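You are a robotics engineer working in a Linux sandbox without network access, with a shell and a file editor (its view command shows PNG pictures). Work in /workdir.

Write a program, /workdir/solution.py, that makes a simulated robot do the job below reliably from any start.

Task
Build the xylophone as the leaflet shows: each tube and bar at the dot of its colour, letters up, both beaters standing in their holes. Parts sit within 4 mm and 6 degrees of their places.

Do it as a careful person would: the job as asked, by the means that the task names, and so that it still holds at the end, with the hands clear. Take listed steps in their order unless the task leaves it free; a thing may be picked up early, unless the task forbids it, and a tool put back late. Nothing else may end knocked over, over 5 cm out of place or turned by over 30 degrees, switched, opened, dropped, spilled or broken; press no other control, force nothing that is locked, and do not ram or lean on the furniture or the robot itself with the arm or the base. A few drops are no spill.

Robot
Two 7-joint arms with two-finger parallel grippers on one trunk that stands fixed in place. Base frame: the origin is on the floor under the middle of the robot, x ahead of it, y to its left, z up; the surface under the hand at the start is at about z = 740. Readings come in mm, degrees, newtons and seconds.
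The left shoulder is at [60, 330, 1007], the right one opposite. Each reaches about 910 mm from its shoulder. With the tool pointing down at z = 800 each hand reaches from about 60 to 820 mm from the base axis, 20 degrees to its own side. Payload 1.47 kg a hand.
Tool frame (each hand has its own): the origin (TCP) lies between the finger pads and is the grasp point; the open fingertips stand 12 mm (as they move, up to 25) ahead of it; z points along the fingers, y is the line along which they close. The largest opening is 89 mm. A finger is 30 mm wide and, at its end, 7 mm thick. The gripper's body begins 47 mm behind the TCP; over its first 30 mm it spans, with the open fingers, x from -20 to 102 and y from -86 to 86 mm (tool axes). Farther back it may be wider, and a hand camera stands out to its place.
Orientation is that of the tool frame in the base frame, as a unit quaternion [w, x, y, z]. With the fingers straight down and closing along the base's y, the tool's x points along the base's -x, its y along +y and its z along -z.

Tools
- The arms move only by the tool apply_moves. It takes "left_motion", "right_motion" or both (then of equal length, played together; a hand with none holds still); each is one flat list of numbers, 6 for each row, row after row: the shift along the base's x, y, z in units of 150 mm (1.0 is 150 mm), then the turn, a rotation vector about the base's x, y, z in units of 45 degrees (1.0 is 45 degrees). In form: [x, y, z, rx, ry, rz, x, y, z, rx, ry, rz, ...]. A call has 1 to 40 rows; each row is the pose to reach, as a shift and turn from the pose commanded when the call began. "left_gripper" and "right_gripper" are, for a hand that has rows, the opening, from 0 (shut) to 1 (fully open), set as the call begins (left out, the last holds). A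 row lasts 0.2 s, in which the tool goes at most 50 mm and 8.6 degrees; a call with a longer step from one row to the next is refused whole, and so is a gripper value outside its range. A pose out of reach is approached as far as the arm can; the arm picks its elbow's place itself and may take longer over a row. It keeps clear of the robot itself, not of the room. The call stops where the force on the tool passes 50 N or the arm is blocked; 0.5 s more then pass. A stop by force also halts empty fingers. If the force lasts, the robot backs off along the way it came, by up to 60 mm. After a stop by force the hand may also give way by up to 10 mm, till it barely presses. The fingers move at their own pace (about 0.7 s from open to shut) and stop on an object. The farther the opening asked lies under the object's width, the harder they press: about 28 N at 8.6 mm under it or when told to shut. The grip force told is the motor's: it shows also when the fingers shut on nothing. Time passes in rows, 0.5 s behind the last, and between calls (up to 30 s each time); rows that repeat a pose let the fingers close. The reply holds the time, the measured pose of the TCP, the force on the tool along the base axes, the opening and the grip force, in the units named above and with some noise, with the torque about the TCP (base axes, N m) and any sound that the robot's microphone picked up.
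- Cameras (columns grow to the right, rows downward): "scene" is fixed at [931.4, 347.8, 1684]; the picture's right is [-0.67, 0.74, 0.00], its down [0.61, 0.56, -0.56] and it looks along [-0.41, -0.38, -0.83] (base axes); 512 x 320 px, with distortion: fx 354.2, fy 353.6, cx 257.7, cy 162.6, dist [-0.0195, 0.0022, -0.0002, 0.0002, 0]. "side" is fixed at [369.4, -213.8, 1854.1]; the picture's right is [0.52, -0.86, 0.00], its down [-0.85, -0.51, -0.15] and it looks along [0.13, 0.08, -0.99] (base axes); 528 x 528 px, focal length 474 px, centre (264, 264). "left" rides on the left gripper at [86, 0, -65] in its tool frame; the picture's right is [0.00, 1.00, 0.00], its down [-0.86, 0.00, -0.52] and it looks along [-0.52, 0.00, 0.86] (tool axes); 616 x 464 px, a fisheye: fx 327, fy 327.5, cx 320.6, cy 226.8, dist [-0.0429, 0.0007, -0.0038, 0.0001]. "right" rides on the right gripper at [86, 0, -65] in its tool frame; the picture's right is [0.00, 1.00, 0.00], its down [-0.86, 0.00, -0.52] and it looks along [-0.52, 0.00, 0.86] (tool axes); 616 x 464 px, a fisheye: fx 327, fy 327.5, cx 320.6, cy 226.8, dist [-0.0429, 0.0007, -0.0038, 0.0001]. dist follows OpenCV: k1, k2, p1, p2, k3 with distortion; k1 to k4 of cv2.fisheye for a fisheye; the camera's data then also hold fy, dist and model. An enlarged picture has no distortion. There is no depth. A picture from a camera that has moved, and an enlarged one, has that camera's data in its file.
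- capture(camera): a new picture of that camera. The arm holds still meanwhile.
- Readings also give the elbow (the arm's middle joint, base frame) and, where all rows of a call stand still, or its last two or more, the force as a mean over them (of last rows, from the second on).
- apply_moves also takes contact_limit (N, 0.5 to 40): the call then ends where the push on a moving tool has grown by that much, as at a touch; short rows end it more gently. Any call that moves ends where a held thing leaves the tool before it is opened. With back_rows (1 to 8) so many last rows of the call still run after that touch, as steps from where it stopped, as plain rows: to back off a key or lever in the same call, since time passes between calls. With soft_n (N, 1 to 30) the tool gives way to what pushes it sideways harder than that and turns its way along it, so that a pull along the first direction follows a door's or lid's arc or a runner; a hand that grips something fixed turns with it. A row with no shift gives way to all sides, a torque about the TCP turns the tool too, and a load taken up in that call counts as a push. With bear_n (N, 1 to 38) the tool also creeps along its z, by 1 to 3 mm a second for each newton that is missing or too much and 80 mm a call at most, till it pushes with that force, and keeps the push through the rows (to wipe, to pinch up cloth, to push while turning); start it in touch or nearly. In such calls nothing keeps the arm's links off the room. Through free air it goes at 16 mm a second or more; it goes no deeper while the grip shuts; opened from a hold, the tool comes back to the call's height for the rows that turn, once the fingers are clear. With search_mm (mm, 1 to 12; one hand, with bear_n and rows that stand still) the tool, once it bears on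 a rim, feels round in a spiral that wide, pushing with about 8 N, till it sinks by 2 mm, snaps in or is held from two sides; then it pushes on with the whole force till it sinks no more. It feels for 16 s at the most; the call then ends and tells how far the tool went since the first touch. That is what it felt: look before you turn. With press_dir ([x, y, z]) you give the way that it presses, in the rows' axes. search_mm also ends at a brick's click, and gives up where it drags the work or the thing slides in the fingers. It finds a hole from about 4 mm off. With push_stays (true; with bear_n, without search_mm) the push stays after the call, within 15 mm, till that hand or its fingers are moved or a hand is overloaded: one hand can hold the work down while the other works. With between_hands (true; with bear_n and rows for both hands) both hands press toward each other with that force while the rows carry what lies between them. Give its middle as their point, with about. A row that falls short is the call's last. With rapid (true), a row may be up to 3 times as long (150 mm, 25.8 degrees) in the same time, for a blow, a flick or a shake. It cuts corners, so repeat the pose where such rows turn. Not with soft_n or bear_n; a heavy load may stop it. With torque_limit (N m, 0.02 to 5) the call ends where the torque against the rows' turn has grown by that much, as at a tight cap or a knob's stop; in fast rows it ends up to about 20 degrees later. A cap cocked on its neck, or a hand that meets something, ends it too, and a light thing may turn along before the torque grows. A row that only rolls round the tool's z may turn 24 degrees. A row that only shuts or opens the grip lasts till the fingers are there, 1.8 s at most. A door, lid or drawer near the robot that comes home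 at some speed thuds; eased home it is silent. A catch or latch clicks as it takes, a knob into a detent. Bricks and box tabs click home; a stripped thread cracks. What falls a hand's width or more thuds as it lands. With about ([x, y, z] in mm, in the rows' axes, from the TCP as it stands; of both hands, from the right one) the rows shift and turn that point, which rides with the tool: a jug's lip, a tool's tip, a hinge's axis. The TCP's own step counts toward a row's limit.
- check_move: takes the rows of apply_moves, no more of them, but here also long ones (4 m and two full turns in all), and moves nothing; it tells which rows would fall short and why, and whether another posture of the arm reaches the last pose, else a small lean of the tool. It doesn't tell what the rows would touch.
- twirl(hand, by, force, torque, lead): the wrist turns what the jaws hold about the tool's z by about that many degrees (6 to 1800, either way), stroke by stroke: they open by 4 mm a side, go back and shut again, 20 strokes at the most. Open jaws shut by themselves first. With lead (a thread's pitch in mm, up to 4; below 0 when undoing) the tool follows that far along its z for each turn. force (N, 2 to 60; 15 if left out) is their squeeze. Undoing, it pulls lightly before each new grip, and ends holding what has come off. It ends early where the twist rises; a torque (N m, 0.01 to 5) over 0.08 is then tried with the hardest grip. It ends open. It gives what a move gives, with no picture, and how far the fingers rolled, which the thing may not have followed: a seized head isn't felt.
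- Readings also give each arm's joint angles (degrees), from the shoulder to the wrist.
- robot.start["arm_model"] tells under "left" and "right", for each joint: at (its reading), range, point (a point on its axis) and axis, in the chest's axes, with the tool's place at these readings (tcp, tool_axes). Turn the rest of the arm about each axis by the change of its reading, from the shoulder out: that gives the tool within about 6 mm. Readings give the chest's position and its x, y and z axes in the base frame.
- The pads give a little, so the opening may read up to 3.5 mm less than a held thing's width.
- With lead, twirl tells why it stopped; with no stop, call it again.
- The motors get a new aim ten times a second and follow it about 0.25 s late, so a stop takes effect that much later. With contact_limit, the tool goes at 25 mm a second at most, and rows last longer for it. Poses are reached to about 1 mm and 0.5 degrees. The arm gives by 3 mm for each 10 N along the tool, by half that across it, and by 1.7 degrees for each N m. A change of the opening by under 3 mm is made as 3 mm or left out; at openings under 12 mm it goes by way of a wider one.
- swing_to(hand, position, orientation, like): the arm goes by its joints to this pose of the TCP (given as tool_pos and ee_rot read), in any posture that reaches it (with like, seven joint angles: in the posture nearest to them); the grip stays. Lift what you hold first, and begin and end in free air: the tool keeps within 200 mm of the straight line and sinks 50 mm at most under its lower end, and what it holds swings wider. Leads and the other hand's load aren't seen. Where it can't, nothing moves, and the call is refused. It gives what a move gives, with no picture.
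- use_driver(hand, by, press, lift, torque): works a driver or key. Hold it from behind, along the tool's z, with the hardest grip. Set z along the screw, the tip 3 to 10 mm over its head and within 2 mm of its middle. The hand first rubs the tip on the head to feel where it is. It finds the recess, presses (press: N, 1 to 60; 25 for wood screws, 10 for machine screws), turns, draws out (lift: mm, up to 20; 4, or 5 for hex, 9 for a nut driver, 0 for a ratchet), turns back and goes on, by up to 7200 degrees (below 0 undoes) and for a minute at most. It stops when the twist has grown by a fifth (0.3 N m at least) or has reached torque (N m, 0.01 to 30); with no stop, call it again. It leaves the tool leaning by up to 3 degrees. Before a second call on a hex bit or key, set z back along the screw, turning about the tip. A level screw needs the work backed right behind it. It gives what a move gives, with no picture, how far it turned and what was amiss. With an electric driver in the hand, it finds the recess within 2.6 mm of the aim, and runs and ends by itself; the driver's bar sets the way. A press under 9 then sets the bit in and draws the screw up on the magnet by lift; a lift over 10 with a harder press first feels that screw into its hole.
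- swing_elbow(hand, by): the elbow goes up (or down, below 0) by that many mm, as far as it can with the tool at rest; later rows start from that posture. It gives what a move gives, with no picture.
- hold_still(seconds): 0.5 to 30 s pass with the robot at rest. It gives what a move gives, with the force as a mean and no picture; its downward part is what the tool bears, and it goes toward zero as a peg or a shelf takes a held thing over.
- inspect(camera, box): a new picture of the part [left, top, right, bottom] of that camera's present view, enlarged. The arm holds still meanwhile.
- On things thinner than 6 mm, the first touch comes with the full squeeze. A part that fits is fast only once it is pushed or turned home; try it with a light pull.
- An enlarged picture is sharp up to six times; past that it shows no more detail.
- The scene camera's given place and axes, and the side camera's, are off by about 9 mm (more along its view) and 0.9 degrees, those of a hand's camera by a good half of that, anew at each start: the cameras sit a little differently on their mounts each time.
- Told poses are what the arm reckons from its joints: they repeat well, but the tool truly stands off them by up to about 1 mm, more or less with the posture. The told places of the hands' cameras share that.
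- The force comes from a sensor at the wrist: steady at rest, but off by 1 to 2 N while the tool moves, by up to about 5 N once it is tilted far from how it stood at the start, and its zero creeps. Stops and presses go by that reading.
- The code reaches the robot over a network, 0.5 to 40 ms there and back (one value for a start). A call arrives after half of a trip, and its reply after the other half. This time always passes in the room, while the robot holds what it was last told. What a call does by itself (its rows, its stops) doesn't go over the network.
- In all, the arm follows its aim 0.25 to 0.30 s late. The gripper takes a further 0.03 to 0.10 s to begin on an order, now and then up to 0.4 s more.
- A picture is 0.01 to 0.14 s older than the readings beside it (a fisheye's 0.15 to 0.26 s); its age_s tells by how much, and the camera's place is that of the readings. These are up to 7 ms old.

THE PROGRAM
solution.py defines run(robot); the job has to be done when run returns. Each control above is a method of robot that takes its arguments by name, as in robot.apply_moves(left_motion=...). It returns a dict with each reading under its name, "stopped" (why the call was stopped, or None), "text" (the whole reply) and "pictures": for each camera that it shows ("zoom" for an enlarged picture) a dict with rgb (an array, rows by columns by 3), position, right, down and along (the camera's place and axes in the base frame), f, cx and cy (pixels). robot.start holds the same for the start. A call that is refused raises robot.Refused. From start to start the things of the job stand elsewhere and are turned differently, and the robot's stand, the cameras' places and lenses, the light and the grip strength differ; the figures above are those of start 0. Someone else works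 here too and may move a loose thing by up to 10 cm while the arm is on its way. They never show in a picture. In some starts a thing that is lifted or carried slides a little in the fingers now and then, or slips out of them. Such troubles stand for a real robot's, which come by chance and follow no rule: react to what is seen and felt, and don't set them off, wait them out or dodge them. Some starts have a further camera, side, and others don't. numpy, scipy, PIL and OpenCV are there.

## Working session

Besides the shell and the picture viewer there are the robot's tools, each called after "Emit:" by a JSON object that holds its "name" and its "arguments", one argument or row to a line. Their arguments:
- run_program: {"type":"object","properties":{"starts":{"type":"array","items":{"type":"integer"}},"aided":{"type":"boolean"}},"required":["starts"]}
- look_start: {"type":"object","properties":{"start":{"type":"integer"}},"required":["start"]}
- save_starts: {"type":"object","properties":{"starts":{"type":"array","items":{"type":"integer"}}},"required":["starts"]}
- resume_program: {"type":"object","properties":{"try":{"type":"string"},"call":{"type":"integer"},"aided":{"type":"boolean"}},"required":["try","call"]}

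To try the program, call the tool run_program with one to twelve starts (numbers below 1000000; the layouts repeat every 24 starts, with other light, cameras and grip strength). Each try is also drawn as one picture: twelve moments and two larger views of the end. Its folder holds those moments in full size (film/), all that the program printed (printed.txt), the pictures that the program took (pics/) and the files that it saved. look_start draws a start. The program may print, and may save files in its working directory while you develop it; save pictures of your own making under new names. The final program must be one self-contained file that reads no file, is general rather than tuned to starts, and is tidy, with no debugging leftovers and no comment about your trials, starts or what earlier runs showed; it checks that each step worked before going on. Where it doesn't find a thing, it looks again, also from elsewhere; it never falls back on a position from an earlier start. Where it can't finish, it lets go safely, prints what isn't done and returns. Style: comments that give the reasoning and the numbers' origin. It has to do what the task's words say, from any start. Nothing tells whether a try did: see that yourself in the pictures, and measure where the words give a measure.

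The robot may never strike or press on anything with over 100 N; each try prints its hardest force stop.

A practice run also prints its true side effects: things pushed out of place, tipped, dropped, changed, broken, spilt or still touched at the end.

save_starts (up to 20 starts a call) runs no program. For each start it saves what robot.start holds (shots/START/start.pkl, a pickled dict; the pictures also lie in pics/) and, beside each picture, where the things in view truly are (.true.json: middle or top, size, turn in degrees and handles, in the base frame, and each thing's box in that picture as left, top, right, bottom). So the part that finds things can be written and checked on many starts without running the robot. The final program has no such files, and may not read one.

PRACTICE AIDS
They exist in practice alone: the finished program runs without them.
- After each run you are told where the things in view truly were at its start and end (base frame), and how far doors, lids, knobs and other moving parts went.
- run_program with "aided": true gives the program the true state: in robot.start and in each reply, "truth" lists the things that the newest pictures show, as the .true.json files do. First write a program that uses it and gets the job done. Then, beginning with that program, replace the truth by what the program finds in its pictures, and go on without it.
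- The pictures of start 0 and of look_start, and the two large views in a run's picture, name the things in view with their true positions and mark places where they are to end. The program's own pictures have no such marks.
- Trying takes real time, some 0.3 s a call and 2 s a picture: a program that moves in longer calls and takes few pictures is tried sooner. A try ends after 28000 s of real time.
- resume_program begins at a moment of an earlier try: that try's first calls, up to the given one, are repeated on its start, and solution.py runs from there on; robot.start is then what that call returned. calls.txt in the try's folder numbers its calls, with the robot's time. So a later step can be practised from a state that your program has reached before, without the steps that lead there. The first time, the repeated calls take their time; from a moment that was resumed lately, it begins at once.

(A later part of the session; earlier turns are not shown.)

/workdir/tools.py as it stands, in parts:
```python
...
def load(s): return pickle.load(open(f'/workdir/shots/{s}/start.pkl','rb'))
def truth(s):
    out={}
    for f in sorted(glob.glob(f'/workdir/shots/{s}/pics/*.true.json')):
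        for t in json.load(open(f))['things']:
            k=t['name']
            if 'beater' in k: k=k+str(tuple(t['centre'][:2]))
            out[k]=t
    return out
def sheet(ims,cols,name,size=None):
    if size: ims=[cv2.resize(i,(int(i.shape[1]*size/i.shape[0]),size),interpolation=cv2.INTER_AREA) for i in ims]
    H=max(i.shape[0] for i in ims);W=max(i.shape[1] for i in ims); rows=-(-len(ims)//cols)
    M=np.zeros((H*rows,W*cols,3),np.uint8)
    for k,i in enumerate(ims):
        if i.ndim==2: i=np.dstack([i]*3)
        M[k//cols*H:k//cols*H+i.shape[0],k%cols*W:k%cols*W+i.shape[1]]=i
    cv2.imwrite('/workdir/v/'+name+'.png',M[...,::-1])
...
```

```bash
cd /workdir; cat kin.py base.py lib.py tools.py t4.py solution.py
```

```text
import numpy as np, cv2
from scipy.spatial.transform import Rotation as Rot
def rot(axis,deg):
    a=np.asarray(axis,float); return Rot.from_rotvec(a/np.linalg.norm(a)*deg,degrees=True).as_matrix()
X,Y,Z=np.eye(3)
def q2R(q): return Rot.from_quat([q[1],q[2],q[3],q[0]]).as_matrix()
def R2q(R):
    x,y,z,w=Rot.from_matrix(R).as_quat(); return [w,x,y,z]
def tool(az,tilt,lean=0):
    # camera side (tool x) toward azimuth az, fingers tilted toward az by tilt
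    return rot(Z,az)@rot(X,lean)@rot(Y,-tilt)@np.diag([1.,-1,-1])
class Kin:
    def __init__(s,m,chest):
        s.q0=np.array(m['at']); s.lo,s.hi=np.array(m['range']).T
        s.pt=np.array(m['point'])+chest; s.ax=np.array(m['axis']); s.ax/=np.linalg.norm(s.ax,axis=1)[:,None]
        s.tcp=np.array(m['tcp'])+chest; s.R0=np.array(m['tool_axes']).T
    def fk(s,q):
        q=np.atleast_2d(q); n=len(q); R=np.tile(np.eye(3),(n,1,1)); t=np.zeros((n,3)); P=[];A=[]
        for j in range(7):
            P.append(R@s.pt[j]+t); A.append(R@s.ax[j])
            Rj=Rot.from_rotvec(np.radians(q[:,j]-s.q0[j])[:,None]*s.ax[j]).as_matrix()
            t=t+np.einsum('nij,nj->ni',R,s.pt[j]-Rj@s.pt[j]); R=R@Rj
        return R@s.tcp+t,R@s.R0,np.stack(P,1),np.stack(A,1)
    def ik(s,p,R,q,pref=None,it=80):
        p=np.atleast_2d(p); R=np.reshape(R,(-1,3,3)); n=len(p); q=np.broadcast_to(q,(n,7)).astype(float).copy()
        for k in range(it):
            pp,RR,P,A=s.fk(q)
            e=np.hstack([(p-pp)/300,Rot.from_matrix(R@RR.transpose(0,2,1)).as_rotvec()])
            J=np.concatenate([np.cross(A,pp[:,None]-P)/300,A],2).transpose(0,2,1)
            Ji=J.transpose(0,2,1)@np.linalg.inv(J@J.transpose(0,2,1)+2e-3*np.eye(6))
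            dq=np.einsum('nij,nj->ni',Ji,e)
            if pref is not None and k<it-15:
                g=np.radians(pref-q)*np.array([1,.2,1,.2,1,.2,0.05])*0.2
                dq+=g-np.einsum('nij,nj->ni',Ji@J,g)
            dq=np.degrees(dq); dq*=np.minimum(1,15/np.maximum(1e-9,np.abs(dq).max(1)))[:,None]
            q=np.clip(q+dq,s.lo+2,s.hi-2)
        return q,np.linalg.norm(e,axis=1)*300
import numpy as np, cv2
from scipy.spatial.transform import Rotation as Rot
def rot(axis,deg):
    a=np.asarray(axis,float); return Rot.from_rotvec(a/np.linalg.norm(a)*deg,degrees=True).as_matrix()
X,Y,Z=np.eye(3)
def q2R(q): return Rot.from_quat([q[1],q[2],q[3],q[0]]).as_matrix()
def R2q(R):
    x,y,z,w=Rot.from_matrix(R).as_quat(); return [w,x,y,z]
def tool(az,tilt,lean=0):
    # camera side (tool x) toward azimuth az, fingers tilted toward az by tilt
    return rot(Z,az)@rot(X,lean)@rot(Y,-tilt)@np.diag([1.,-1,-1])
class Kin:
    def __init__(s,m,chest):
        s.q0=np.array(m['at']); s.lo,s.hi=np.array(m['range']).T
        s.pt=np.array(m['point'])+chest; s.ax=np.array(m['axis']); s.ax/=np.linalg.norm(s.ax,axis=1)[:,None]
        s.tcp=np.array(m['tcp'])+chest; s.R0=np.array(m['tool_axes']).T
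    def fk(s,q):
        q=np.atleast_2d(q); n=len(q); R=np.tile(np.eye(3),(n,1,1)); t=np.zeros((n,3)); P=[];A=[]
        for j in range(7):
            P.append(R@s.pt[j]+t); A.append(R@s.ax[j])
            Rj=Rot.from_rotvec(np.radians(q[:,j]-s.q0[j])[:,None]*s.ax[j]).as_matrix()
            t=t+np.einsum('nij,nj->ni',R,s.pt[j]-Rj@s.pt[j]); R=R@Rj
        return R@s.tcp+t,R@s.R0,np.stack(P,1),np.stack(A,1)
    def ik(s,p,R,q,pref=None,it=80):
        p=np.atleast_2d(p); R=np.reshape(R,(-1,3,3)); n=len(p); q=np.broadcast_to(q,(n,7)).astype(float).copy()
        for k in range(it):
            pp,RR,P,A=s.fk(q)
            e=np.hstack([(p-pp)/300,Rot.from_matrix(R@RR.transpose(0,2,1)).as_rotvec()])
            J=np.concatenate([np.cross(A,pp[:,None]-P)/300,A],2).transpose(0,2,1)
            Ji=J.transpose(0,2,1)@np.linalg.inv(J@J.transpose(0,2,1)+2e-3*np.eye(6))
            dq=np.einsum('nij,nj->ni',Ji,e)
            if pref is not None and k<it-15:
                g=np.radians(pref-q)*np.array([1,.2,1,.2,1,.2,0.05])*0.2
                dq+=g-np.einsum('nij,nj->ni',Ji@J,g)
            dq=np.degrees(dq); dq*=np.minimum(1,15/np.maximum(1e-9,np.abs(dq).max(1)))[:,None]
            q=np.clip(q+dq,s.lo+2,s.hi-2)
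        return q,np.linalg.norm(e,axis=1)*300
PREF=np.array([0,0,0,100,0,80,0.])
class B:
    def __init__(s,robot):
        s.r=robot; s.st=dict(robot.start)
        s.K={h:Kin(robot.start['arm_model'][h],np.array(robot.start['chest position'])) for h in ('left','right')}
        s.log=[]
    def pose(s,h): return np.array(s.st[h+'_tool_pos']), q2R(s.st[h+'_ee_rot'])
    def rows(s,h,p,R):
        p0,R0=s.pose(h)
        if R is None: R=R0
        d=np.array(p)-p0; rv=Rot.from_matrix(R@R0.T).as_rotvec(degrees=True)
        n=int(max(1,np.ceil(np.linalg.norm(d)/45),np.ceil(np.linalg.norm(rv)/8)))
        rows=[]
        for i in range(1,n+1): rows+=list(d*i/n/150)+list(rv*i/n/45)
        return rows
    def go(s,h,p,R=None,**kw):
        rows=s.rows(h,p,R); rows+=rows[-6:]
        s.st.update(s.r.apply_moves(**{h+'_motion':rows},**kw))
        print(h,np.round(p,1),s.st[h+'_tool_pos'],s.st['stopped'],s.st[h+'_joint angles'],s.st['time_s'])
    def swing(s,h,p,R):
        q,e=s.K[h].ik(p,R,PREF,PREF)
        s.st.update(s.r.swing_to(hand=h,position=list(map(float,p)),orientation=R2q(R),like=list(q[0])))
        print('swing',h,np.round(p,1),np.round(q[0]),e,s.st[h+'_tool_pos'],s.st['stopped'],s.st[h+'_joint angles'],s.st['time_s'])
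    def pic(s,h,box=None,tag=''):
        r=s.r.capture(camera=h) if box is None else s.r.inspect(camera=h,box=box)
        pic=list(r['pictures'].values())[0]
        s.log.append(dict(cam=h,tag=tag,pic=pic,st={k:v for k,v in s.st.items() if k not in('pictures','arm_model')}))
        return r
    def save(s):
        import pickle; pickle.dump(s.log,open('log.pkl','wb'))
import glob as _g
for _f in sorted(_g.glob('/workdir/src/[a-y]_*.py')): exec(compile(open(_f).read(),_f,'exec'))
from tools import *
import time
def toolpose(st,h):
    q=st[h+'_ee_rot']; return pose(st[h+'_tool_pos'],Rotation.from_quat([*q[1:],q[0]]).as_matrix())
def mkview(l,mount,white):
    T=toolpose(l['st'],l['cam']); return View(l['pic'],mount,white,finger_solids(T,l['st'][l['cam']+'_width'])+body_solids(T)[:1])
def draw(view,items,scale=1,crop=None):
    im=cv2.resize((np.clip(view.rgb,0,1)*255).astype(np.uint8),None,fx=scale,fy=scale,interpolation=cv2.INTER_CUBIC)
    for P,c in items:
        for u in view.project(P): cv2.circle(im,tuple(np.round(((u+.5)*scale-.5)*8).astype(int)),6,c,-1,cv2.LINE_AA,3)
    return im
def fitpts(f):
    if not f.count: return []
    P=apply(f.T,f.points); ok=(abs(f.misfit(f.T))<1.2)&(f.clear>.3)
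    return [(P[ok],(0,255,255)),(P[~ok],(255,0,255))]
import pickle, json, numpy as np, cv2, glob
def load(s): return pickle.load(open(f'/workdir/shots/{s}/start.pkl','rb'))
def truth(s):
    out={}
    for f in sorted(glob.glob(f'/workdir/shots/{s}/pics/*.true.json')):
        for t in json.load(open(f))['things']:
            k=t['name']
            if 'beater' in k: k=k+str(tuple(t['centre'][:2]))
            out[k]=t
    return out
def sheet(ims,cols,name,size=None):
    if size: ims=[cv2.resize(i,(int(i.shape[1]*size/i.shape[0]),size),interpolation=cv2.INTER_AREA) for i in ims]
    H=max(i.shape[0] for i in ims);W=max(i.shape[1] for i in ims); rows=-(-len(ims)//cols)
    M=np.zeros((H*rows,W*cols,3),np.uint8)
    for k,i in enumerate(ims):
        if i.ndim==2: i=np.dstack([i]*3)
        M[k//cols*H:k//cols*H+i.shape[0],k%cols*W:k%cols*W+i.shape[1]]=i
    cv2.imwrite('/workdir/v/'+name+'.png',M[...,::-1])
def pics(run,pat='*'):
    out=[]
    for f in sorted(glob.glob(f'/workdir/runs/{run}*/pics/{pat}.png')):
        d=json.load(open(f[:-3]+'json')); d={k:(np.array(v) if isinstance(v,list) else v) for k,v in d.items()}
        d['rgb']=cv2.imread(f)[...,::-1].copy(); d['file']=f; out.append(d)
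    return out
from lib import *
import sys
cal=pickle.load(open('cal.pkl','rb')); ims=[]
cal[1,'right']=(np.array([.9,2.6,.1,0,-.2,1]),)+cal[1,'right'][1:]
for s in (1,3,10,13,14,20):
    L=pickle.load(open(f'runs/007_start{s}/log.pkl','rb')); trl=L[-1]['truth']; tr={t['name']:t for t in trl}; L=L[:-1]
    for l in L:
        if l['tag']!=sys.argv[1]: continue
        m,w,F=cal[s,l['cam']]; v=mkview(l,m,w); scr=Frame().solids(F); items=[]; out=[]; t0=time.time()
        parts=[Bar(i) for i in range(6)] if l['cam']=='right' else [Tube(i) for i in range(6)]+[Beater(0)]
        for p in parts:
            r=recognise(v,p,p.rests(750 if l['cam']=='right' else 743)[0],(620,-300 if l['cam']=='right' else 250),280,scr)
            r.sort(key=lambda a:-a[0]*min(1,max(0,a[1])*2.5)-.01*a[0])
            if not r: out.append(p.name[:3]+' none'); continue
            f=r[0][3]; items+=fitpts(f)
            if isinstance(p,Beater): t=min([t for t in trl if 'beater' in t['name']],key=lambda t:norm(f.T[:2,3]-t['centre'][:2])); c=[*t['centre'][:2],918]; items+=fitpts(r[1][3])
            elif isinstance(p,Tube): t=tr[p.paint+' resonator']; c=[*t['centre'][:2],t['foot_top_z'][1]]
            else: t=tr[p.name]; c=np.array(t['centre'])+7*f.T[:3,2]
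            o=[a for a in r if norm(a[3].T[:3,3]-f.T[:3,3])>12]
            out.append(f"{p.name[:3]} {r[0][0]:.2f},{r[0][1]:.2f} {np.round(f.T[:3,3]-c).astype(int)} t{angle(f.T[:3,2],Z):.0f}"+(f"/{t['tilt']}" if t['tilt'] else '')+(f" ({o[0][0]:.2f},{o[0][1]:.2f})" if o else '')+(' NOLETTER' if isinstance(p,Bar) and not p.letter_shows(v,f.T,0,scr) else ''))
        print(s,'|'.join(out),round(time.time()-t0,1)); ims.append(draw(v,items))
sheet(ims,3,'a')
import numpy as np, cv2
from scipy.spatial.transform import Rotation as Rot
def rot(axis,deg):
    a=np.asarray(axis,float); return Rot.from_rotvec(a/np.linalg.norm(a)*deg,degrees=True).as_matrix()
X,Y,Z=np.eye(3)
def q2R(q): return Rot.from_quat([q[1],q[2],q[3],q[0]]).as_matrix()
def R2q(R):
    x,y,z,w=Rot.from_matrix(R).as_quat(); return [w,x,y,z]
def tool(az,tilt,lean=0):
    # camera side (tool x) toward azimuth az, fingers tilted toward az by tilt
    return rot(Z,az)@rot(X,lean)@rot(Y,-tilt)@np.diag([1.,-1,-1])
class Kin:
    def __init__(s,m,chest):
        s.q0=np.array(m['at']); s.lo,s.hi=np.array(m['range']).T
        s.pt=np.array(m['point'])+chest; s.ax=np.array(m['axis']); s.ax/=np.linalg.norm(s.ax,axis=1)[:,None]
        s.tcp=np.array(m['tcp'])+chest; s.R0=np.array(m['tool_axes']).T
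    def fk(s,q):
        q=np.atleast_2d(q); n=len(q); R=np.tile(np.eye(3),(n,1,1)); t=np.zeros((n,3)); P=[];A=[]
        for j in range(7):
            P.append(R@s.pt[j]+t); A.append(R@s.ax[j])
            Rj=Rot.from_rotvec(np.radians(q[:,j]-s.q0[j])[:,None]*s.ax[j]).as_matrix()
            t=t+np.einsum('nij,nj->ni',R,s.pt[j]-Rj@s.pt[j]); R=R@Rj
        return R@s.tcp+t,R@s.R0,np.stack(P,1),np.stack(A,1)
    def ik(s,p,R,q,pref=None,it=80):
        p=np.atleast_2d(p); R=np.reshape(R,(-1,3,3)); n=len(p); q=np.broadcast_to(q,(n,7)).astype(float).copy()
        for k in range(it):
            pp,RR,P,A=s.fk(q)
            e=np.hstack([(p-pp)/300,Rot.from_matrix(R@RR.transpose(0,2,1)).as_rotvec()])
            J=np.concatenate([np.cross(A,pp[:,None]-P)/300,A],2).transpose(0,2,1)
            Ji=J.transpose(0,2,1)@np.linalg.inv(J@J.transpose(0,2,1)+2e-3*np.eye(6))
            dq=np.einsum('nij,nj->ni',Ji,e)
            if pref is not None and k<it-15:
                g=np.radians(pref-q)*np.array([1,.2,1,.2,1,.2,0.05])*0.2
                dq+=g-np.einsum('nij,nj->ni',Ji@J,g)
            dq=np.degrees(dq); dq*=np.minimum(1,15/np.maximum(1e-9,np.abs(dq).max(1)))[:,None]
            q=np.clip(q+dq,s.lo+2,s.hi-2)
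        return q,np.linalg.norm(e,axis=1)*300
PREF=np.array([0,0,0,100,0,80,0.])
class B:
    def __init__(s,robot):
        s.r=robot; s.st=dict(robot.start)
        s.K={h:Kin(robot.start['arm_model'][h],np.array(robot.start['chest position'])) for h in ('left','right')}
        s.log=[]
    def pose(s,h): return np.array(s.st[h+'_tool_pos']), q2R(s.st[h+'_ee_rot'])
    def rows(s,h,p,R):
        p0,R0=s.pose(h)
        if R is None: R=R0
        d=np.array(p)-p0; rv=Rot.from_matrix(R@R0.T).as_rotvec(degrees=True)
        n=int(max(1,np.ceil(np.linalg.norm(d)/45),np.ceil(np.linalg.norm(rv)/8)))
        rows=[]
        for i in range(1,n+1): rows+=list(d*i/n/150)+list(rv*i/n/45)
        return rows
    def go(s,h,p,R=None,**kw):
        rows=s.rows(h,p,R); rows+=rows[-6:]
        s.st.update(s.r.apply_moves(**{h+'_motion':rows},**kw))
        print(h,np.round(p,1),s.st[h+'_tool_pos'],s.st['stopped'],s.st[h+'_joint angles'],s.st['time_s'])
    def swing(s,h,p,R):
        q,e=s.K[h].ik(p,R,PREF,PREF)
        s.st.update(s.r.swing_to(hand=h,position=list(map(float,p)),orientation=R2q(R),like=list(q[0])))
        print('swing',h,np.round(p,1),np.round(q[0]),e,s.st[h+'_tool_pos'],s.st['stopped'],s.st[h+'_joint angles'],s.st['time_s'])
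    def pic(s,h,box=None,tag=''):
        r=s.r.capture(camera=h) if box is None else s.r.inspect(camera=h,box=box)
        pic=list(r['pictures'].values())[0]
        s.log.append(dict(cam=h,tag=tag,pic=pic,st={k:v for k,v in s.st.items() if k not in('pictures','arm_model')}))
        return r
    def save(s):
        import pickle; pickle.dump(s.log,open('log.pkl','wb'))
class View:
    def __init__(s,pic,st=None,hand=None):
        s.img=pic['rgb']; s.f=pic['f']; s.fy=pic.get('fy',s.f); s.c=np.array([pic['cx'],pic['cy']])
        s.k=pic['dist'] if pic.get('model')=='fisheye' else None
        A=np.stack([pic['right'],pic['down'],pic['along']],1); U,_,V=np.linalg.svd(A); s.R0=U@V; s.p0=np.array(pic['position'],float)
        s.hand=hand; s.set(np.zeros(6))
        if st: s.tp=np.array(st[hand+'_tool_pos']); s.tR=q2R(st[hand+'_ee_rot'])
    def set(s,c):
        s.p=s.p0+s.R0@c[:3]; s.R=s.R0@Rot.from_rotvec(c[3:6],degrees=True).as_matrix(); return s
    def px(s,P):
        c=(P-s.p)@s.R
        if s.k is None: return c[...,:2]/c[...,2:]*[s.f,s.fy]+s.c
        r=np.linalg.norm(c[...,:2],axis=-1)+1e-9; th=np.arctan2(r,c[...,2]); t2=th*th
        d=th*(1+t2*(s.k[0]+t2*(s.k[1]+t2*(s.k[2]+t2*s.k[3]))))
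        return c[...,:2]*(d/r)[...,None]*[s.f,s.fy]+s.c
    def sample(s,uv,img=None):
        uv=uv.astype(np.float32); return cv2.remap(s.img if img is None else img,uv[...,0],uv[...,1],cv2.INTER_LINEAR)
CAM=np.array([86,0,-65.]); LOOK=np.array([-.517,0,.856])
def run(robot):
    import builtins; pr=builtins.print; builtins.print=lambda *a,**k:None
    b=B(robot)
    T={t['name']:t for t in robot.start['truth']}
    def campose(h,c,az,t):
        R=tool(az,t); p=np.array(c,float)-R@CAM; S=b.K[h].pt[0]
        while b.K[h].ik(p+25*(p-S)/np.linalg.norm(p-S),R,b.st[h+'_joint angles'],PREF)[1][0]>1:
            d=(S-p)*[1,1,0]; p=p+15*d/np.linalg.norm(d)
        return p,R
    b.swing('left',[430,400,1100],tool(0,31))
    b.swing('right',[430,-330,1100],tool(0,31))
    fc=np.array([*T['xylophone frame']['centre'][:2],838])
    for h,sg in(('right',-1),('left',1)):
        b.go(h,*campose(h,[590,sg*200,1220],0,31)); b.pic(h,tag='survey')
        S=b.K[h].pt[0]; a0=np.degrees(np.arctan2(*(fc-S)[1::-1]))
        for da,t,d in((sg*70,31,240),(0,52,240),(-sg*70,31,240),(0,15,260)):
            b.go(h,*campose(h,fc-tool(a0+da,t)@LOOK*d,a0+da,t)); b.pic(h,tag='cal')
        b.go(h,*campose(h,[590,sg*310,1090],0,31)); b.pic(h,tag='supply')
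        if h=='right':
            c=T['red bar']['centre']; b.go(h,[c[0],c[1],c[2]+90],tool(90,31)); b.pic(h,tag='hover')
            b.go(h,[c[0],c[1],1000],tool(90,31))
        else:
            c=T['yellow resonator']['centre']; b.go(h,[c[0]-30,c[1],900],tool(0,31)); b.pic(h,tag='hover')
        b.go(h,[430,sg*400,1100],tool(0,31))
    b.log.append(dict(truth=robot.start['truth']))
    b.save()
    if abs(robot.start['left_tool_pos'][1]-603.7)<1:
        f=lambda:(b.st['left_tool_pos'],np.round(Rot.from_matrix(b.pose('left')[1]@tool(0,31).T).as_rotvec(degrees=True),2).tolist())
        pr(f())
        for r in([0]*6,[0]*6,[.5/150,0,0,0,0,0],[.5/150,0,0,0,0,0],[.5/150,0,0,0,0,0],[0,-.3/150,0,0,0,0],[0,-.3/150,0,0,0,0],[0,0,0,0,0,.2/45],[0,0,0,0,0,.2/45],[0,0,-20/150,0,0,0],[0]*6,[0,0,20/150,0,0,0]):
            b.st.update(robot.apply_moves(left_motion=r*2)); pr(np.round(np.array(r)*[150,150,150,45,45,45],2).tolist(),f())
        b.st.update(robot.hold_still(seconds=1)); pr(f())
        b.swing('left',[520,100,1080],tool(-90,100)); b.go('right',[520,-150,1130],tool(90,0),right_gripper=32/89); pr(b.st['right_width'])
        robot.inspect(camera='left',box=[220,60,420,260]); b.go('right',[520,-150,1130],tool(0,0));  robot.inspect(camera='left',box=[220,60,420,260])
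```

View /workdir/v/a.png

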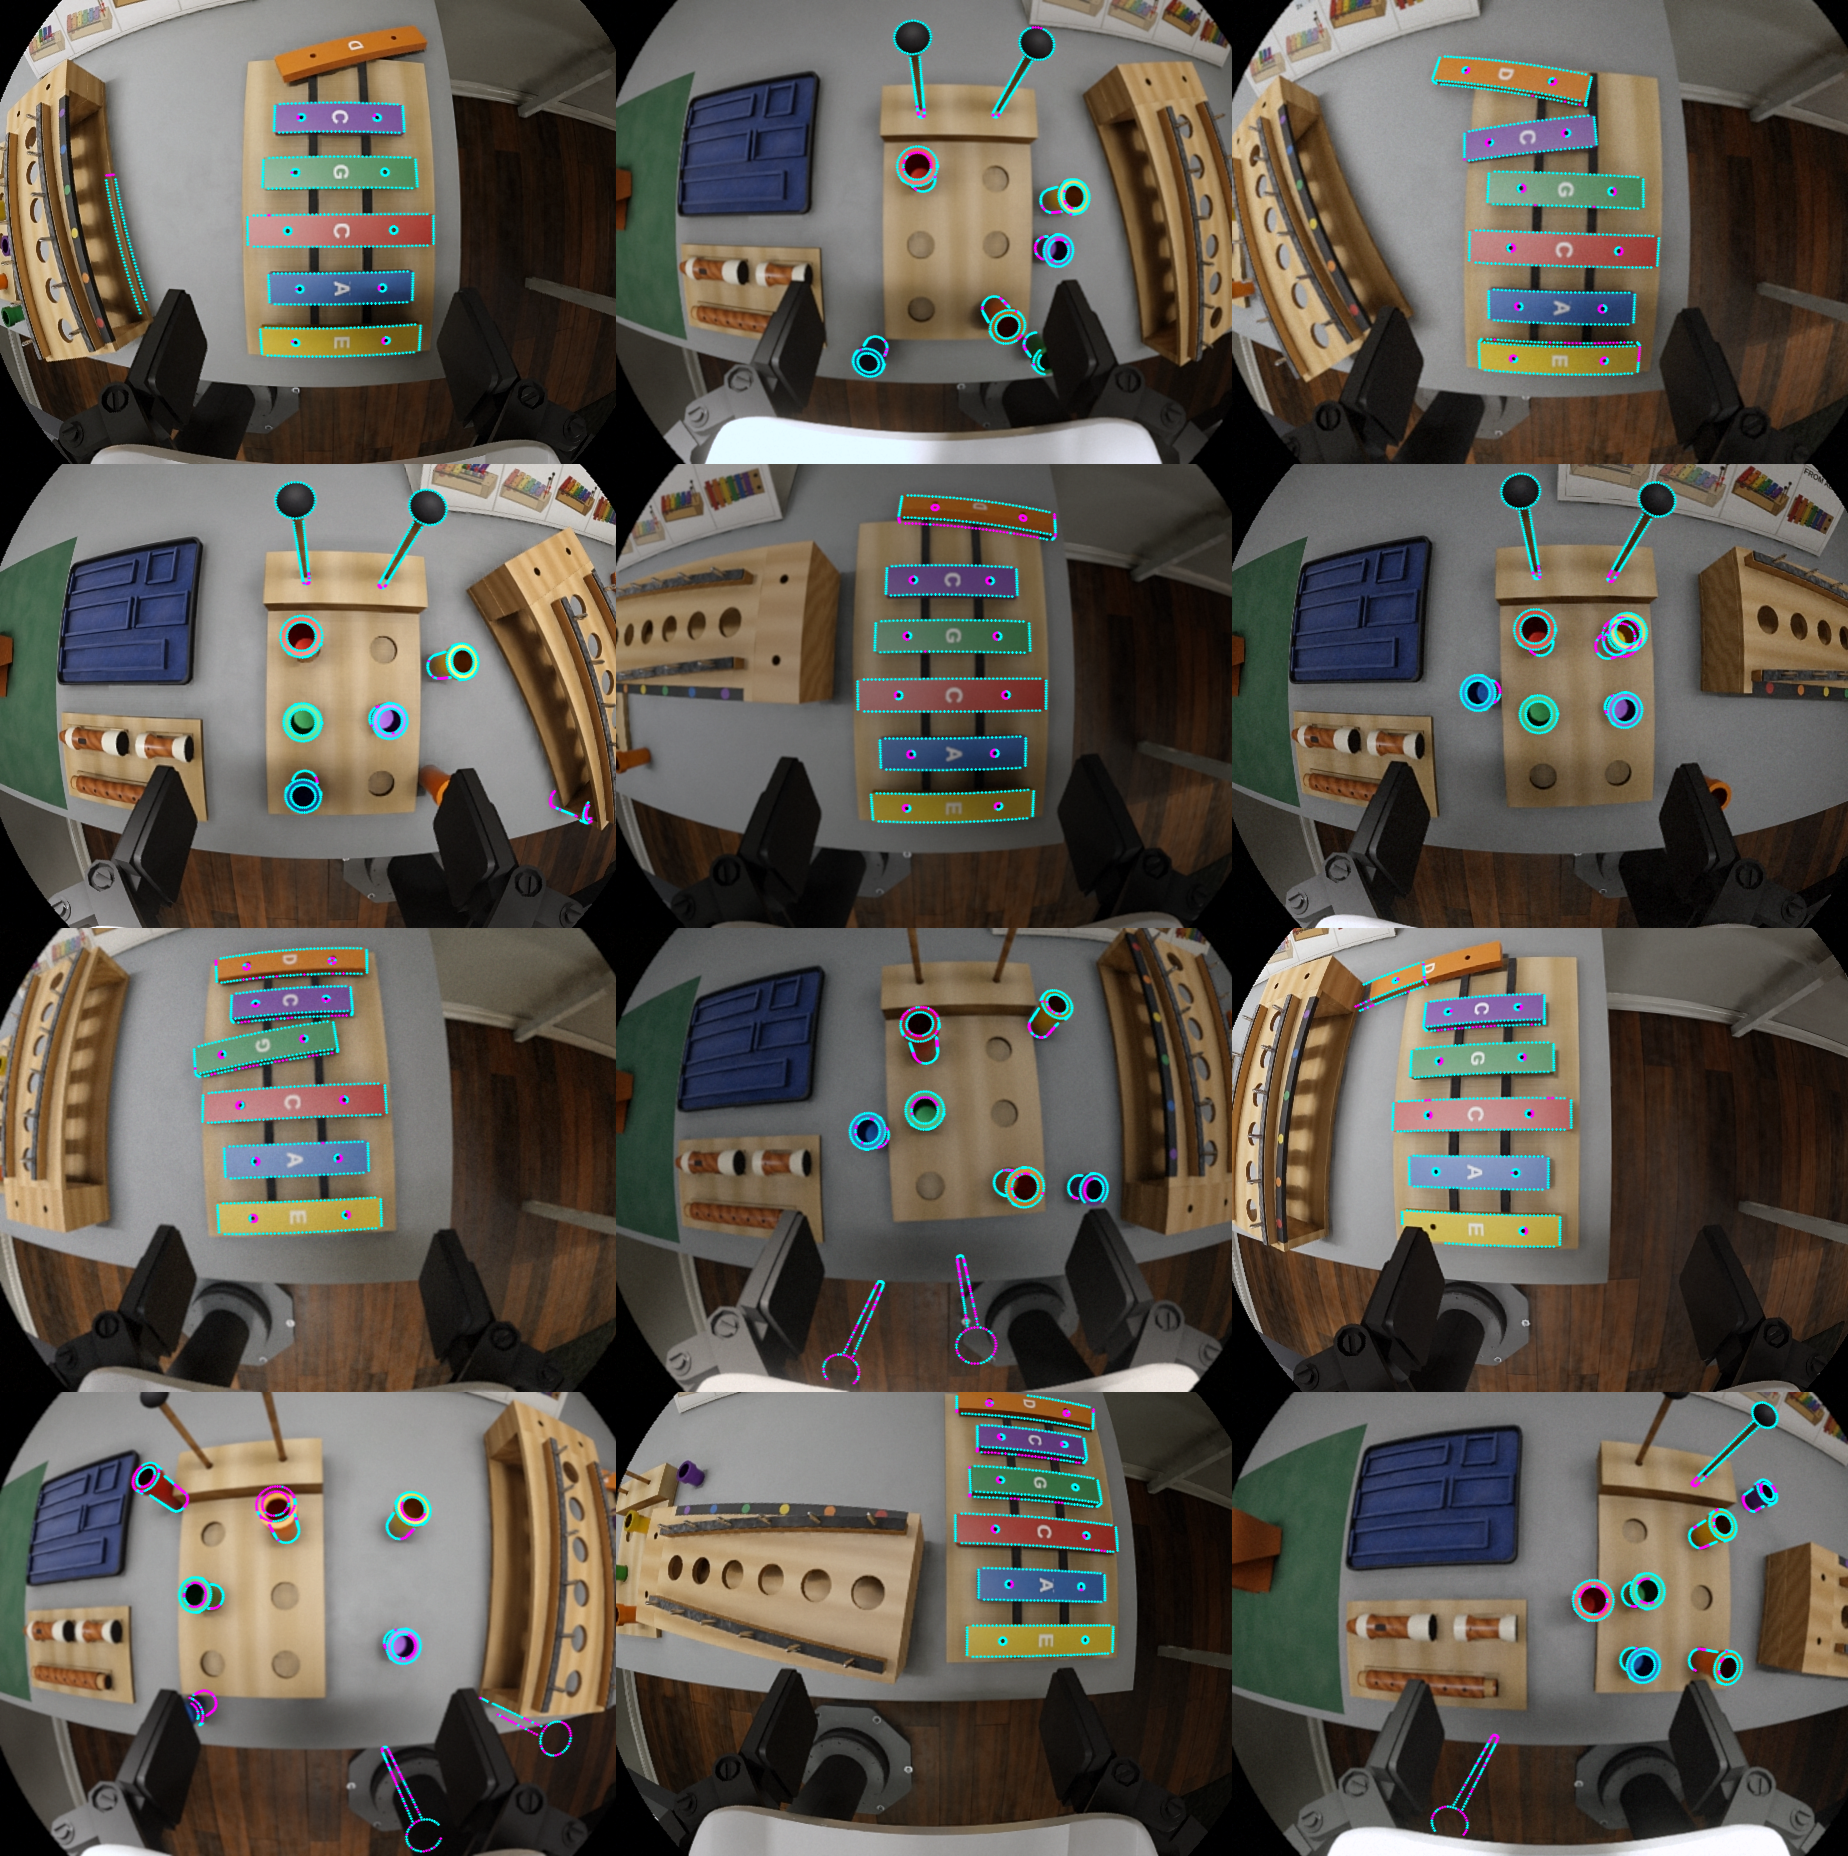

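```bash
cd /workdir; ls runs runs/007_start1 shots/1 shots/1/pics; python3 -c "
from tools import *
import json
for s in (0,1):
  for k,t in truth(s).items(): print(s,{a:b for a,b in t.items() if a not in('box',)})
" | cut -c1-330 | head -24
```

```text
runs:
003_start0
004_start0
005_start0
006_start0
007_start1
007_start10
007_start13
007_start14
007_start20
007_start3

runs/007_start1:
calls.txt
film
film.png
log.pkl
pics
printed.txt
solution.py

shots/1:
pics
start.pkl

shots/1/pics:
000_left.json
000_left.png
000_left.true.json
000_right.json
000_right.png
000_right.true.json
000_scene.json
000_scene.png
000_scene.true.json
000_side.json
000_side.png
000_side.true.json
0 {'name': 'xylophone frame', 'centre': [599.0, -98.0, 810.0], 'size': [340.0, 140.0, 140.0], 'yaw': 172.0, 'tilt': 0, 'foot_top_z': [740.0, 880.0]}
0 {'name': 'red resonator', 'centre': [635.0, 275.0, 788.0], 'size': [33.0, 33.0, 86.0], 'yaw': -90.0, 'tilt': 0, 'foot_top_z': [745.0, 831.0]}
0 {'name': 'red bar', 'centre': [564.0, -357.0, 760.0], 'size': [32.0, 190.0, 14.0], 'yaw': 176.0, 'tilt': 0, 'foot_top_z': [753.0, 767.0]}
0 {'name': 'orange resonator', 'centre': [513.0, 97.0, 778.0], 'size': [33.0, 33.0, 77.0], 'yaw': 161.0, 'tilt': 0, 'foot_top_z': [740.0, 817.0]}
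0 {'name': 'orange bar', 'centre': [745.0, -377.0, 760.0], 'size': [32.0, 179.0, 14.0], 'yaw': -180.0, 'tilt': 0, 'foot_top_z': [753.0, 767.0]}
0 {'name': 'yellow resonator', 'centre': [635.0, 195.0, 779.0], 'size': [33.0, 33.0, 68.0], 'yaw': -90.0, 'tilt': 0, 'foot_top_z': [745.0, 813.0]}
0 {'name': 'yellow bar', 'centre': [455.0, -379.0, 760.0], 'size': [32.0, 169.0, 14.0], 'yaw': -180.0, 'tilt': 0, 'foot_top_z': [753.0, 767.0]}
0 {'name': 'green resonator', 'centre': [588.0, 329.0, 769.0], 'size': [33.0, 33.0, 57.0], 'yaw': -123.0, 'tilt': 0, 'foot_top_z': [740.0, 797.0]}
0 {'name': 'green bar', 'centre': [629.0, -378.0, 760.0], 'size': [32.0, 155.0, 14.0], 'yaw': -180.0, 'tilt': 0, 'foot_top_z': [753.0, 767.0]}
0 {'name': 'blue resonator', 'centre': [495.0, 275.0, 771.0], 'size': [33.0, 33.0, 51.0], 'yaw': -90.0, 'tilt': 0, 'foot_top_z': [745.0, 796.0]}
0 {'name': 'blue bar', 'centre': [513.0, -379.0, 760.0], 'size': [32.0, 147.0, 14.0], 'yaw': -180.0, 'tilt': 0, 'foot_top_z': [753.0, 767.0]}
0 {'name': 'purple resonator', 'centre': [647.0, 112.0, 761.0], 'size': [33.0, 33.0, 43.0], 'yaw': -58.0, 'tilt': 0, 'foot_top_z': [740.0, 783.0]}
0 {'name': 'purple bar', 'centre': [687.0, -377.0, 760.0], 'size': [32.0, 134.0, 14.0], 'yaw': -180.0, 'tilt': 0, 'foot_top_z': [753.0, 767.0]}
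0 {'name': 'xylophone beater', 'centre': [707.0, 276.0, 838.0], 'size': [24.0, 24.0, 185.0], 'yaw': -90.0, 'tilt': 2, 'foot_top_z': [745.0, 930.0]}
0 {'name': 'xylophone beater', 'centre': [705.0, 195.0, 838.0], 'size': [24.0, 24.0, 185.0], 'yaw': -90.0, 'tilt': 0, 'foot_top_z': [745.0, 930.0]}
0 {'name': 'tube board', 'centre': [595.0, 235.0, 762.0], 'size': [160.0, 270.0, 45.0], 'yaw': -90.0, 'tilt': 0, 'foot_top_z': [740.0, 785.0]}
1 {'name': 'xylophone frame', 'centre': [607.0, 10.0, 810.0], 'size': [340.0, 140.0, 140.0], 'yaw': 17.0, 'tilt': 0, 'foot_top_z': [740.0, 880.0]}
1 {'name': 'red resonator', 'centre': [635.0, 325.0, 788.0], 'size': [33.0, 33.0, 86.0], 'yaw': -90.0, 'tilt': 0, 'foot_top_z': [745.0, 831.0]}
1 {'name': 'red bar', 'centre': [581.0, -330.0, 760.0], 'size': [32.0, 190.0, 14.0], 'yaw': -180.0, 'tilt': 0, 'foot_top_z': [753.0, 767.0]}
1 {'name': 'orange resonator', 'centre': [495.0, 245.0, 783.0], 'size': [33.0, 33.0, 77.0], 'yaw': -90.0, 'tilt': 0, 'foot_top_z': [745.0, 822.0]}
1 {'name': 'orange bar', 'centre': [786.0, -350.0, 758.0], 'size': [32.0, 179.0, 14.0], 'yaw': 21.0, 'tilt': 13, 'foot_top_z': [740.0, 775.0]}
1 {'name': 'yellow resonator', 'centre': [614.0, 178.0, 774.0], 'size': [33.0, 33.0, 68.0], 'yaw': -179.0, 'tilt': 0, 'foot_top_z': [740.0, 808.0]}
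1 {'name': 'yellow bar', 'centre': [465.0, -330.0, 760.0], 'size': [32.0, 169.0, 14.0], 'yaw': -180.0, 'tilt': 0, 'foot_top_z': [753.0, 767.0]}
1 {'name': 'green resonator', 'centre': [446.0, 193.0, 769.0], 'size': [33.0, 33.0, 57.0], 'yaw': 45.0, 'tilt': 0, 'foot_top_z': [740.0, 797.0]}
```

```bash
cd /workdir; python3 -c "
from tools import *
s=load(0); print(s['arm_model']['left']); print([k for k in s])
for i in range(24):
    s=load(i); t=truth(i); f=t['xylophone frame']
    print(i,f['centre'][:2],f['yaw'],np.round(s['left_tool_pos']),np.round(s['right_tool_pos']),np.round(s['chest position']),t['tube board']['centre'][:2] if 'tube board' in t else None,[k for k in t if not any(w in k for w in('resonator',' bar','beater','frame','tube board'))])
"
```

```text
{'at': [34.45, -10.64, 4.64, 111.19, 0.86, 79.39, -141.15], 'range': [[-175.0, 175.0], [-116.0, 118.0], [-175.0, 175.0], [-3.0, 181.0], [-175.0, 175.0], [-95.0, 178.0], [-175.0, 175.0]], 'point': [[60.0, 330.0, 0.0], [60.0, 330.0, 0.0], [15.4, 360.6, 288.0], [55.4, 328.0, 297.6], [327.9, 107.0, 310.9], [327.9, 107.0, 310.9], [387.2, 59.3, 214.0]], 'axis': [[0.0, 0.0, -1.0], [0.5657, 0.8246, 0.0], [0.1523, -0.1045, -0.9828], [0.6293, 0.777, 0.0149], [-0.7656, 0.6166, 0.1836], [0.6273, 0.7788, 0.0002], [-0.0005, 0.0002, 1.0]], 'slides': [False, False, False, False, False, False, False], 'tcp': [387.2, 59.3, 64.2], 'tool_axes': [[-1.0, 0.0, -0.0005], [0.0, 1.0, -0.0002], [0.0005, -0.0002, -1.0]]}
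['stopped', 'text', 'time_s', 'left_tool_pos', 'left_ee_rot', 'left_wrist_force', 'left_ft_torque', 'left_width', 'left_grip_force', 'left_joint angles', 'left_elbow', 'right_tool_pos', 'right_ee_rot', 'right_wrist_force', 'right_ft_torque', 'right_width', 'right_grip_force', 'right_joint angles', 'right_elbow', 'chest position', 'chest axes', 'pictures', 'arm_model']
0 [599.0, -98.0] 172.0 [ 387.   59. 1071.] [ 401. -231. 1104.] [  -0.   -0. 1007.] [595.0, 235.0] []
1 [607.0, 10.0] 17.0 [ 353.  604. 1110.] [ 350. -176. 1116.] [   0.    0. 1007.] None ['recorder middle joint']
2 [654.0, -23.0] 16.0 [ 456.  661. 1079.] [ 429. -174. 1066.] [  -0.   -0. 1007.] None ['recorder middle joint']
3 [604.0, -9.0] 32.0 [ 421.  190. 1070.] [ 428. -177. 1057.] [  -0.   -0. 1007.] None ['bar board']
4 [557.0, 25.0] -163.0 [ 412.  212. 1088.] [ 378. -102. 1098.] [  -0.   -0. 1007.] [545.0, 385.0] []
5 [601.0, -8.0] 1.0 [ 342.  614. 1034.] [ 378. -102. 1079.] [   0.   -0. 1007.] None ['recorder middle joint']
6 [674.0, -23.0] -69.0 [ 419.  196. 1062.] [ 402. -230. 1056.] [  -0.   -0. 1007.] [595.0, 285.0] []
7 [612.0, -38.0] 162.0 [ 429.  174. 1046.] [ 368. -136. 1115.] [   0.    0. 1007.] [595.0, 285.0] []
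8 [475.0, -4.0] -85.0 [ 485.  123. 1052.] [ 484. -302. 1028.] [   0.   -0. 1007.] None ['bar board']
9 [630.0, -1.0] -110.0 [ 367.  138. 1127.] [ 423. -187. 1025.] [  -0.   -0. 1007.] None ['bar board']
10 [653.0, -35.0] -92.0 [ 378.  102. 1115.] [ 390. -250. 1085.] [   0.    0. 1007.] None ['bar board']
11 [658.0, 48.0] 15.0 [ 325.  631. 1086.] [ 378. -573. 1083.] [   0.    0. 1007.] None ['recorder middle joint']
12 [646.0, -81.0] -169.0 [ 380.   95. 1115.] [ 395. -241. 1047.] [   0.    0. 1007.] None ['bar board']
13 [679.0, 25.0] -180.0 [ 347.  609. 1074.] [ 445. -673. 1004.] [  -0.   -0. 1007.] None ['recorder middle joint']
14 [660.0, 38.0] -7.0 [ 387.  254. 1088.] [ 379. -100. 1075.] [  -0.   -0. 1007.] None []
15 [639.0, -58.0] 155.0 [ 467.  647. 1030.] [ 426. -179. 1026.] [  -0.    0. 1007.] None ['recorder head joint']
16 [548.0, 5.0] -166.0 [ 367.  135. 1078.] [ 363. -148. 1087.] [   0.   -0. 1007.] None ['bar board']
17 [556.0, -1.0] 173.0 [ 370.  128. 1090.] [ 434. -162. 1052.] [  -0.    0. 1007.] None ['bar board']
18 [614.0, 30.0] -86.0 [ 370.  130. 1083.] [ 446. -212. 1091.] [  -0.   -0. 1007.] None ['bar board']
19 [666.0, -5.0] -13.0 [ 452.  666. 1053.] [ 354. -167. 1129.] [  -0.   -0. 1007.] None ['recorder middle joint']
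20 [580.0, -123.0] 81.0 [ 380.   92. 1127.] [ 424. -326. 1028.] [   0.    0. 1007.] None ['bar board']
21 [571.0, -19.0] 75.0 [ 445.  674. 1004.] [ 404. -227. 1030.] [  -0.    0. 1007.] None ['recorder head joint']
22 [539.0, -102.0] -87.0 [ 460.   54. 1004.] [ 431. -315. 1059.] [  -0.   -0. 1007.] [613.0, 175.0] []
23 [670.0, -29.0] -180.0 [ 375.  576. 1068.] [ 329. -627. 1026.] [   0.   -0. 1007.] None ['recorder middle joint']
```

```bash
cd /workdir; python3 -c "
from lib import *
ims=[]
for i in (13,23,12,6,15,22):
    s=load(i); P=s['pictures']; p=P.get('side') or P['scene']
    # plan view at table level
    p=P['scene']
    ims.append(cv2.resize(p['rgb'],None,fx=1.3,fy=1.3,interpolation=cv2.INTER_CUBIC))
sheet(ims,3,'a')
"
```

```text
(no output)
```

View /workdir/v/a.png

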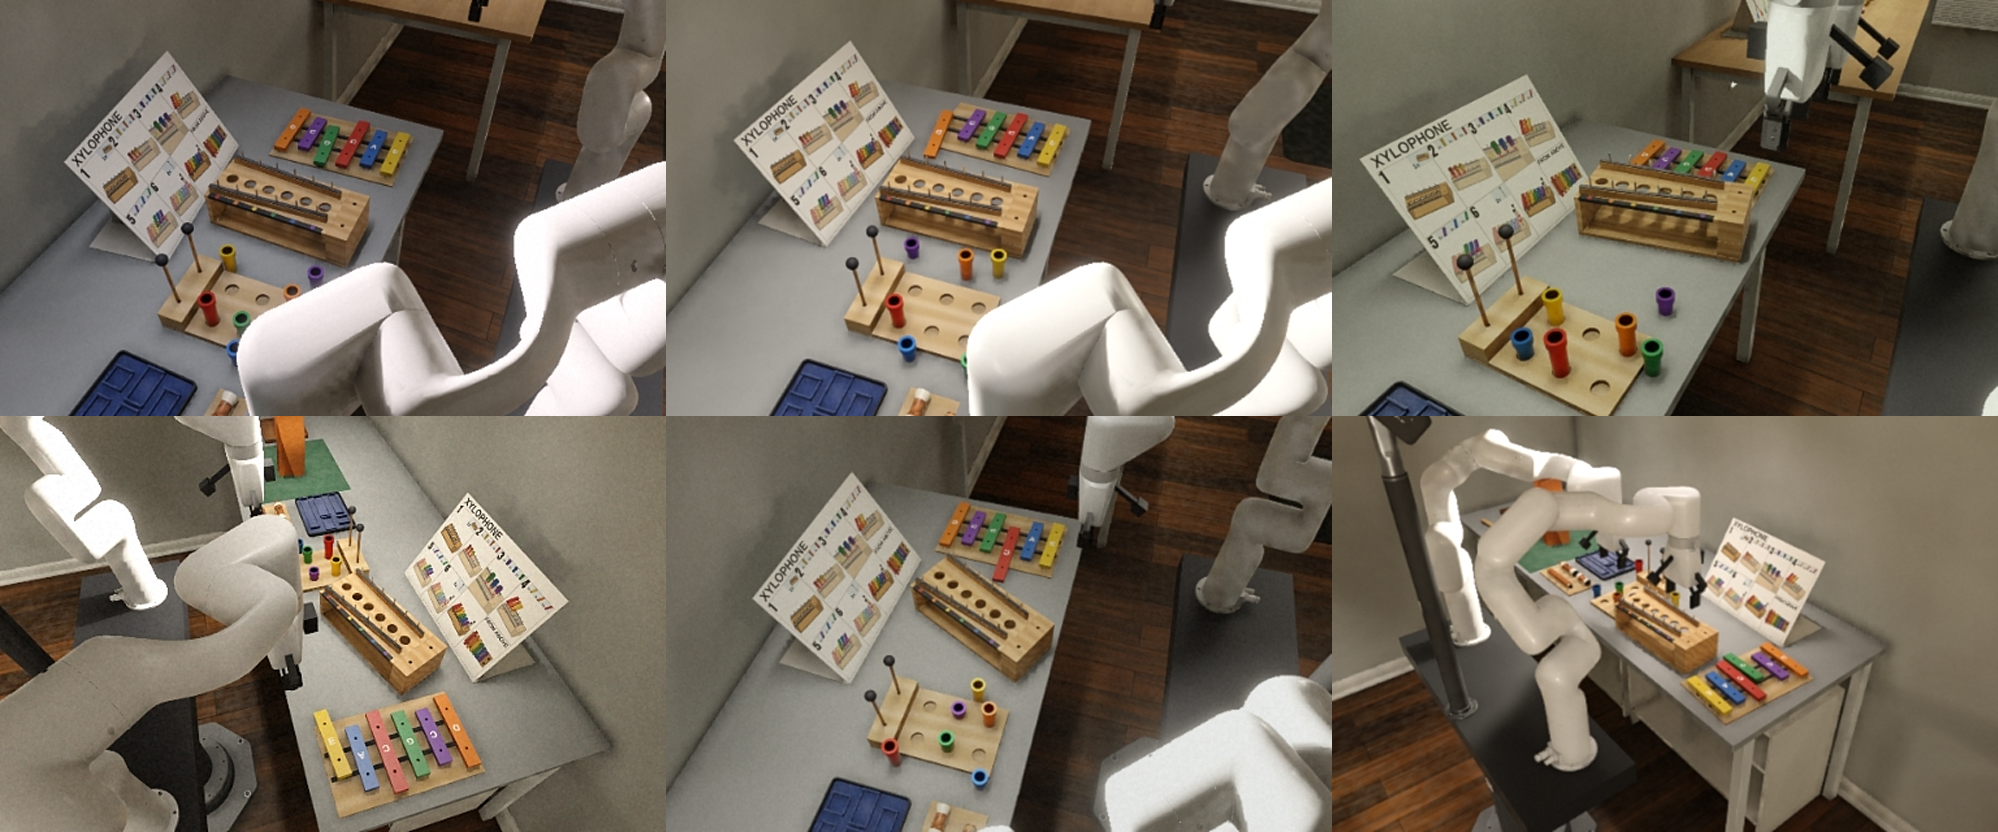

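```bash
cd /workdir; cat t1.py; python3 -c "
from tools import *
for i in range(24):
    t=truth(i)
    print(i,[(k[:3],np.array(v['centre']).astype(int).tolist(),int(v['yaw']),v['tilt']) for k,v in t.items() if k.endswith(' bar') and (v['tilt'] or v['centre'][0]>770)])
"; cat runs/007_start1/calls.txt | head -12
```

```text
from lib import *
out={}
for s in (1,3,10,13,14,20):
    L=pickle.load(open(f'runs/007_start{s}/log.pkl','rb')); tr={t['name']:t for t in L[-1]['truth']}; L=L[:-1]; f=tr['xylophone frame']
    for h in('right','left'):
        ls=[l for l in L if l['cam']==h]; white=white_of(ls[0]['pic']['rgb']); F=Frame(); fits=[]; info=[]
        for l in ls[:5]:
            v=mkview(l,np.zeros(6),white); t0=time.time()
            c=scan(v,F.template([]),(620,0),250,np.arange(0,360,4),4,6)
            fs=[Fit(v,F,pose((x,y,DECK))@turn(Z,yaw),[10,10,10,1.5,1.5,4],8) for _,x,y,yaw in c]
            b=max(fs,key=lambda f:f.support); fits.append(b)
            info.append(f"{c[0][0]:.2f}/{c[1][0]:.2f} s{fs[0].support:.2f}/{max(f.support for f in fs[1:]):.2f} {int(F.dots_agree(v,b.T,[]))}")
        m,T,e=calibrate(fits); out[s,h]=(m,white,T)
        print(s,h,np.round(white,2),np.round(m,1),np.round(T[:3,3]-[*f['centre'][:2],838],1),round(wrap(heading(T[:3,0])-f['yaw']),1),round(e,2),info,round(time.time()-t0,1))
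pickle.dump(out,open('cal.pkl','wb'))
0 []
1 [('ora', [786, -350, 758], 21, 13)]
2 [('ora', [815, -315, 760], -179, 0), ('yel', [525, -357, 760], -3, 6)]
3 [('ora', [758, -268, 757], 166, 6), ('pur', [683, -293, 759], -176, 6)]
4 []
5 [('ora', [773, -230, 758], -4, 6)]
6 [('yel', [469, -280, 758], 4, 6)]
7 []
8 []
9 [('blu', [472, -240, 754], 178, 6)]
10 [('ora', [789, -363, 753], -5, 27)]
11 [('ora', [813, -256, 760], -13, 0)]
12 [('ora', [823, -310, 760], -178, 0)]
13 [('ora', [820, -282, 760], -177, 0)]
14 [('ora', [814, -158, 756], -174, 6)]
15 [('red', [641, -309, 757], 0, 6), ('ora', [816, -381, 760], 178, 0)]
16 []
17 [('ora', [715, -242, 757], -4, 6), ('gre', [583, -242, 759], 171, 6)]
18 [('ora', [773, -177, 754], -175, 5)]
19 [('ora', [806, -312, 760], -177, 0), ('gre', [678, -212, 754], 180, 5), ('pur', [739, -268, 759], -2, 6)]
20 [('ora', [805, -430, 760], 180, 0)]
21 []
22 [('gre', [628, -370, 759], -6, 6)]
23 [('ora', [829, -303, 757], 5, 6)]
1 3.7 s swing_to
2 7.1 s swing_to
3 8.7 s apply_moves
4 8.7 s capture
5 11.1 s apply_moves
6 11.1 s capture
7 14.0 s apply_moves
8 14.0 s capture
9 17.0 s apply_moves
10 17.0 s capture
11 19.8 s apply_moves
12 19.8 s capture
```

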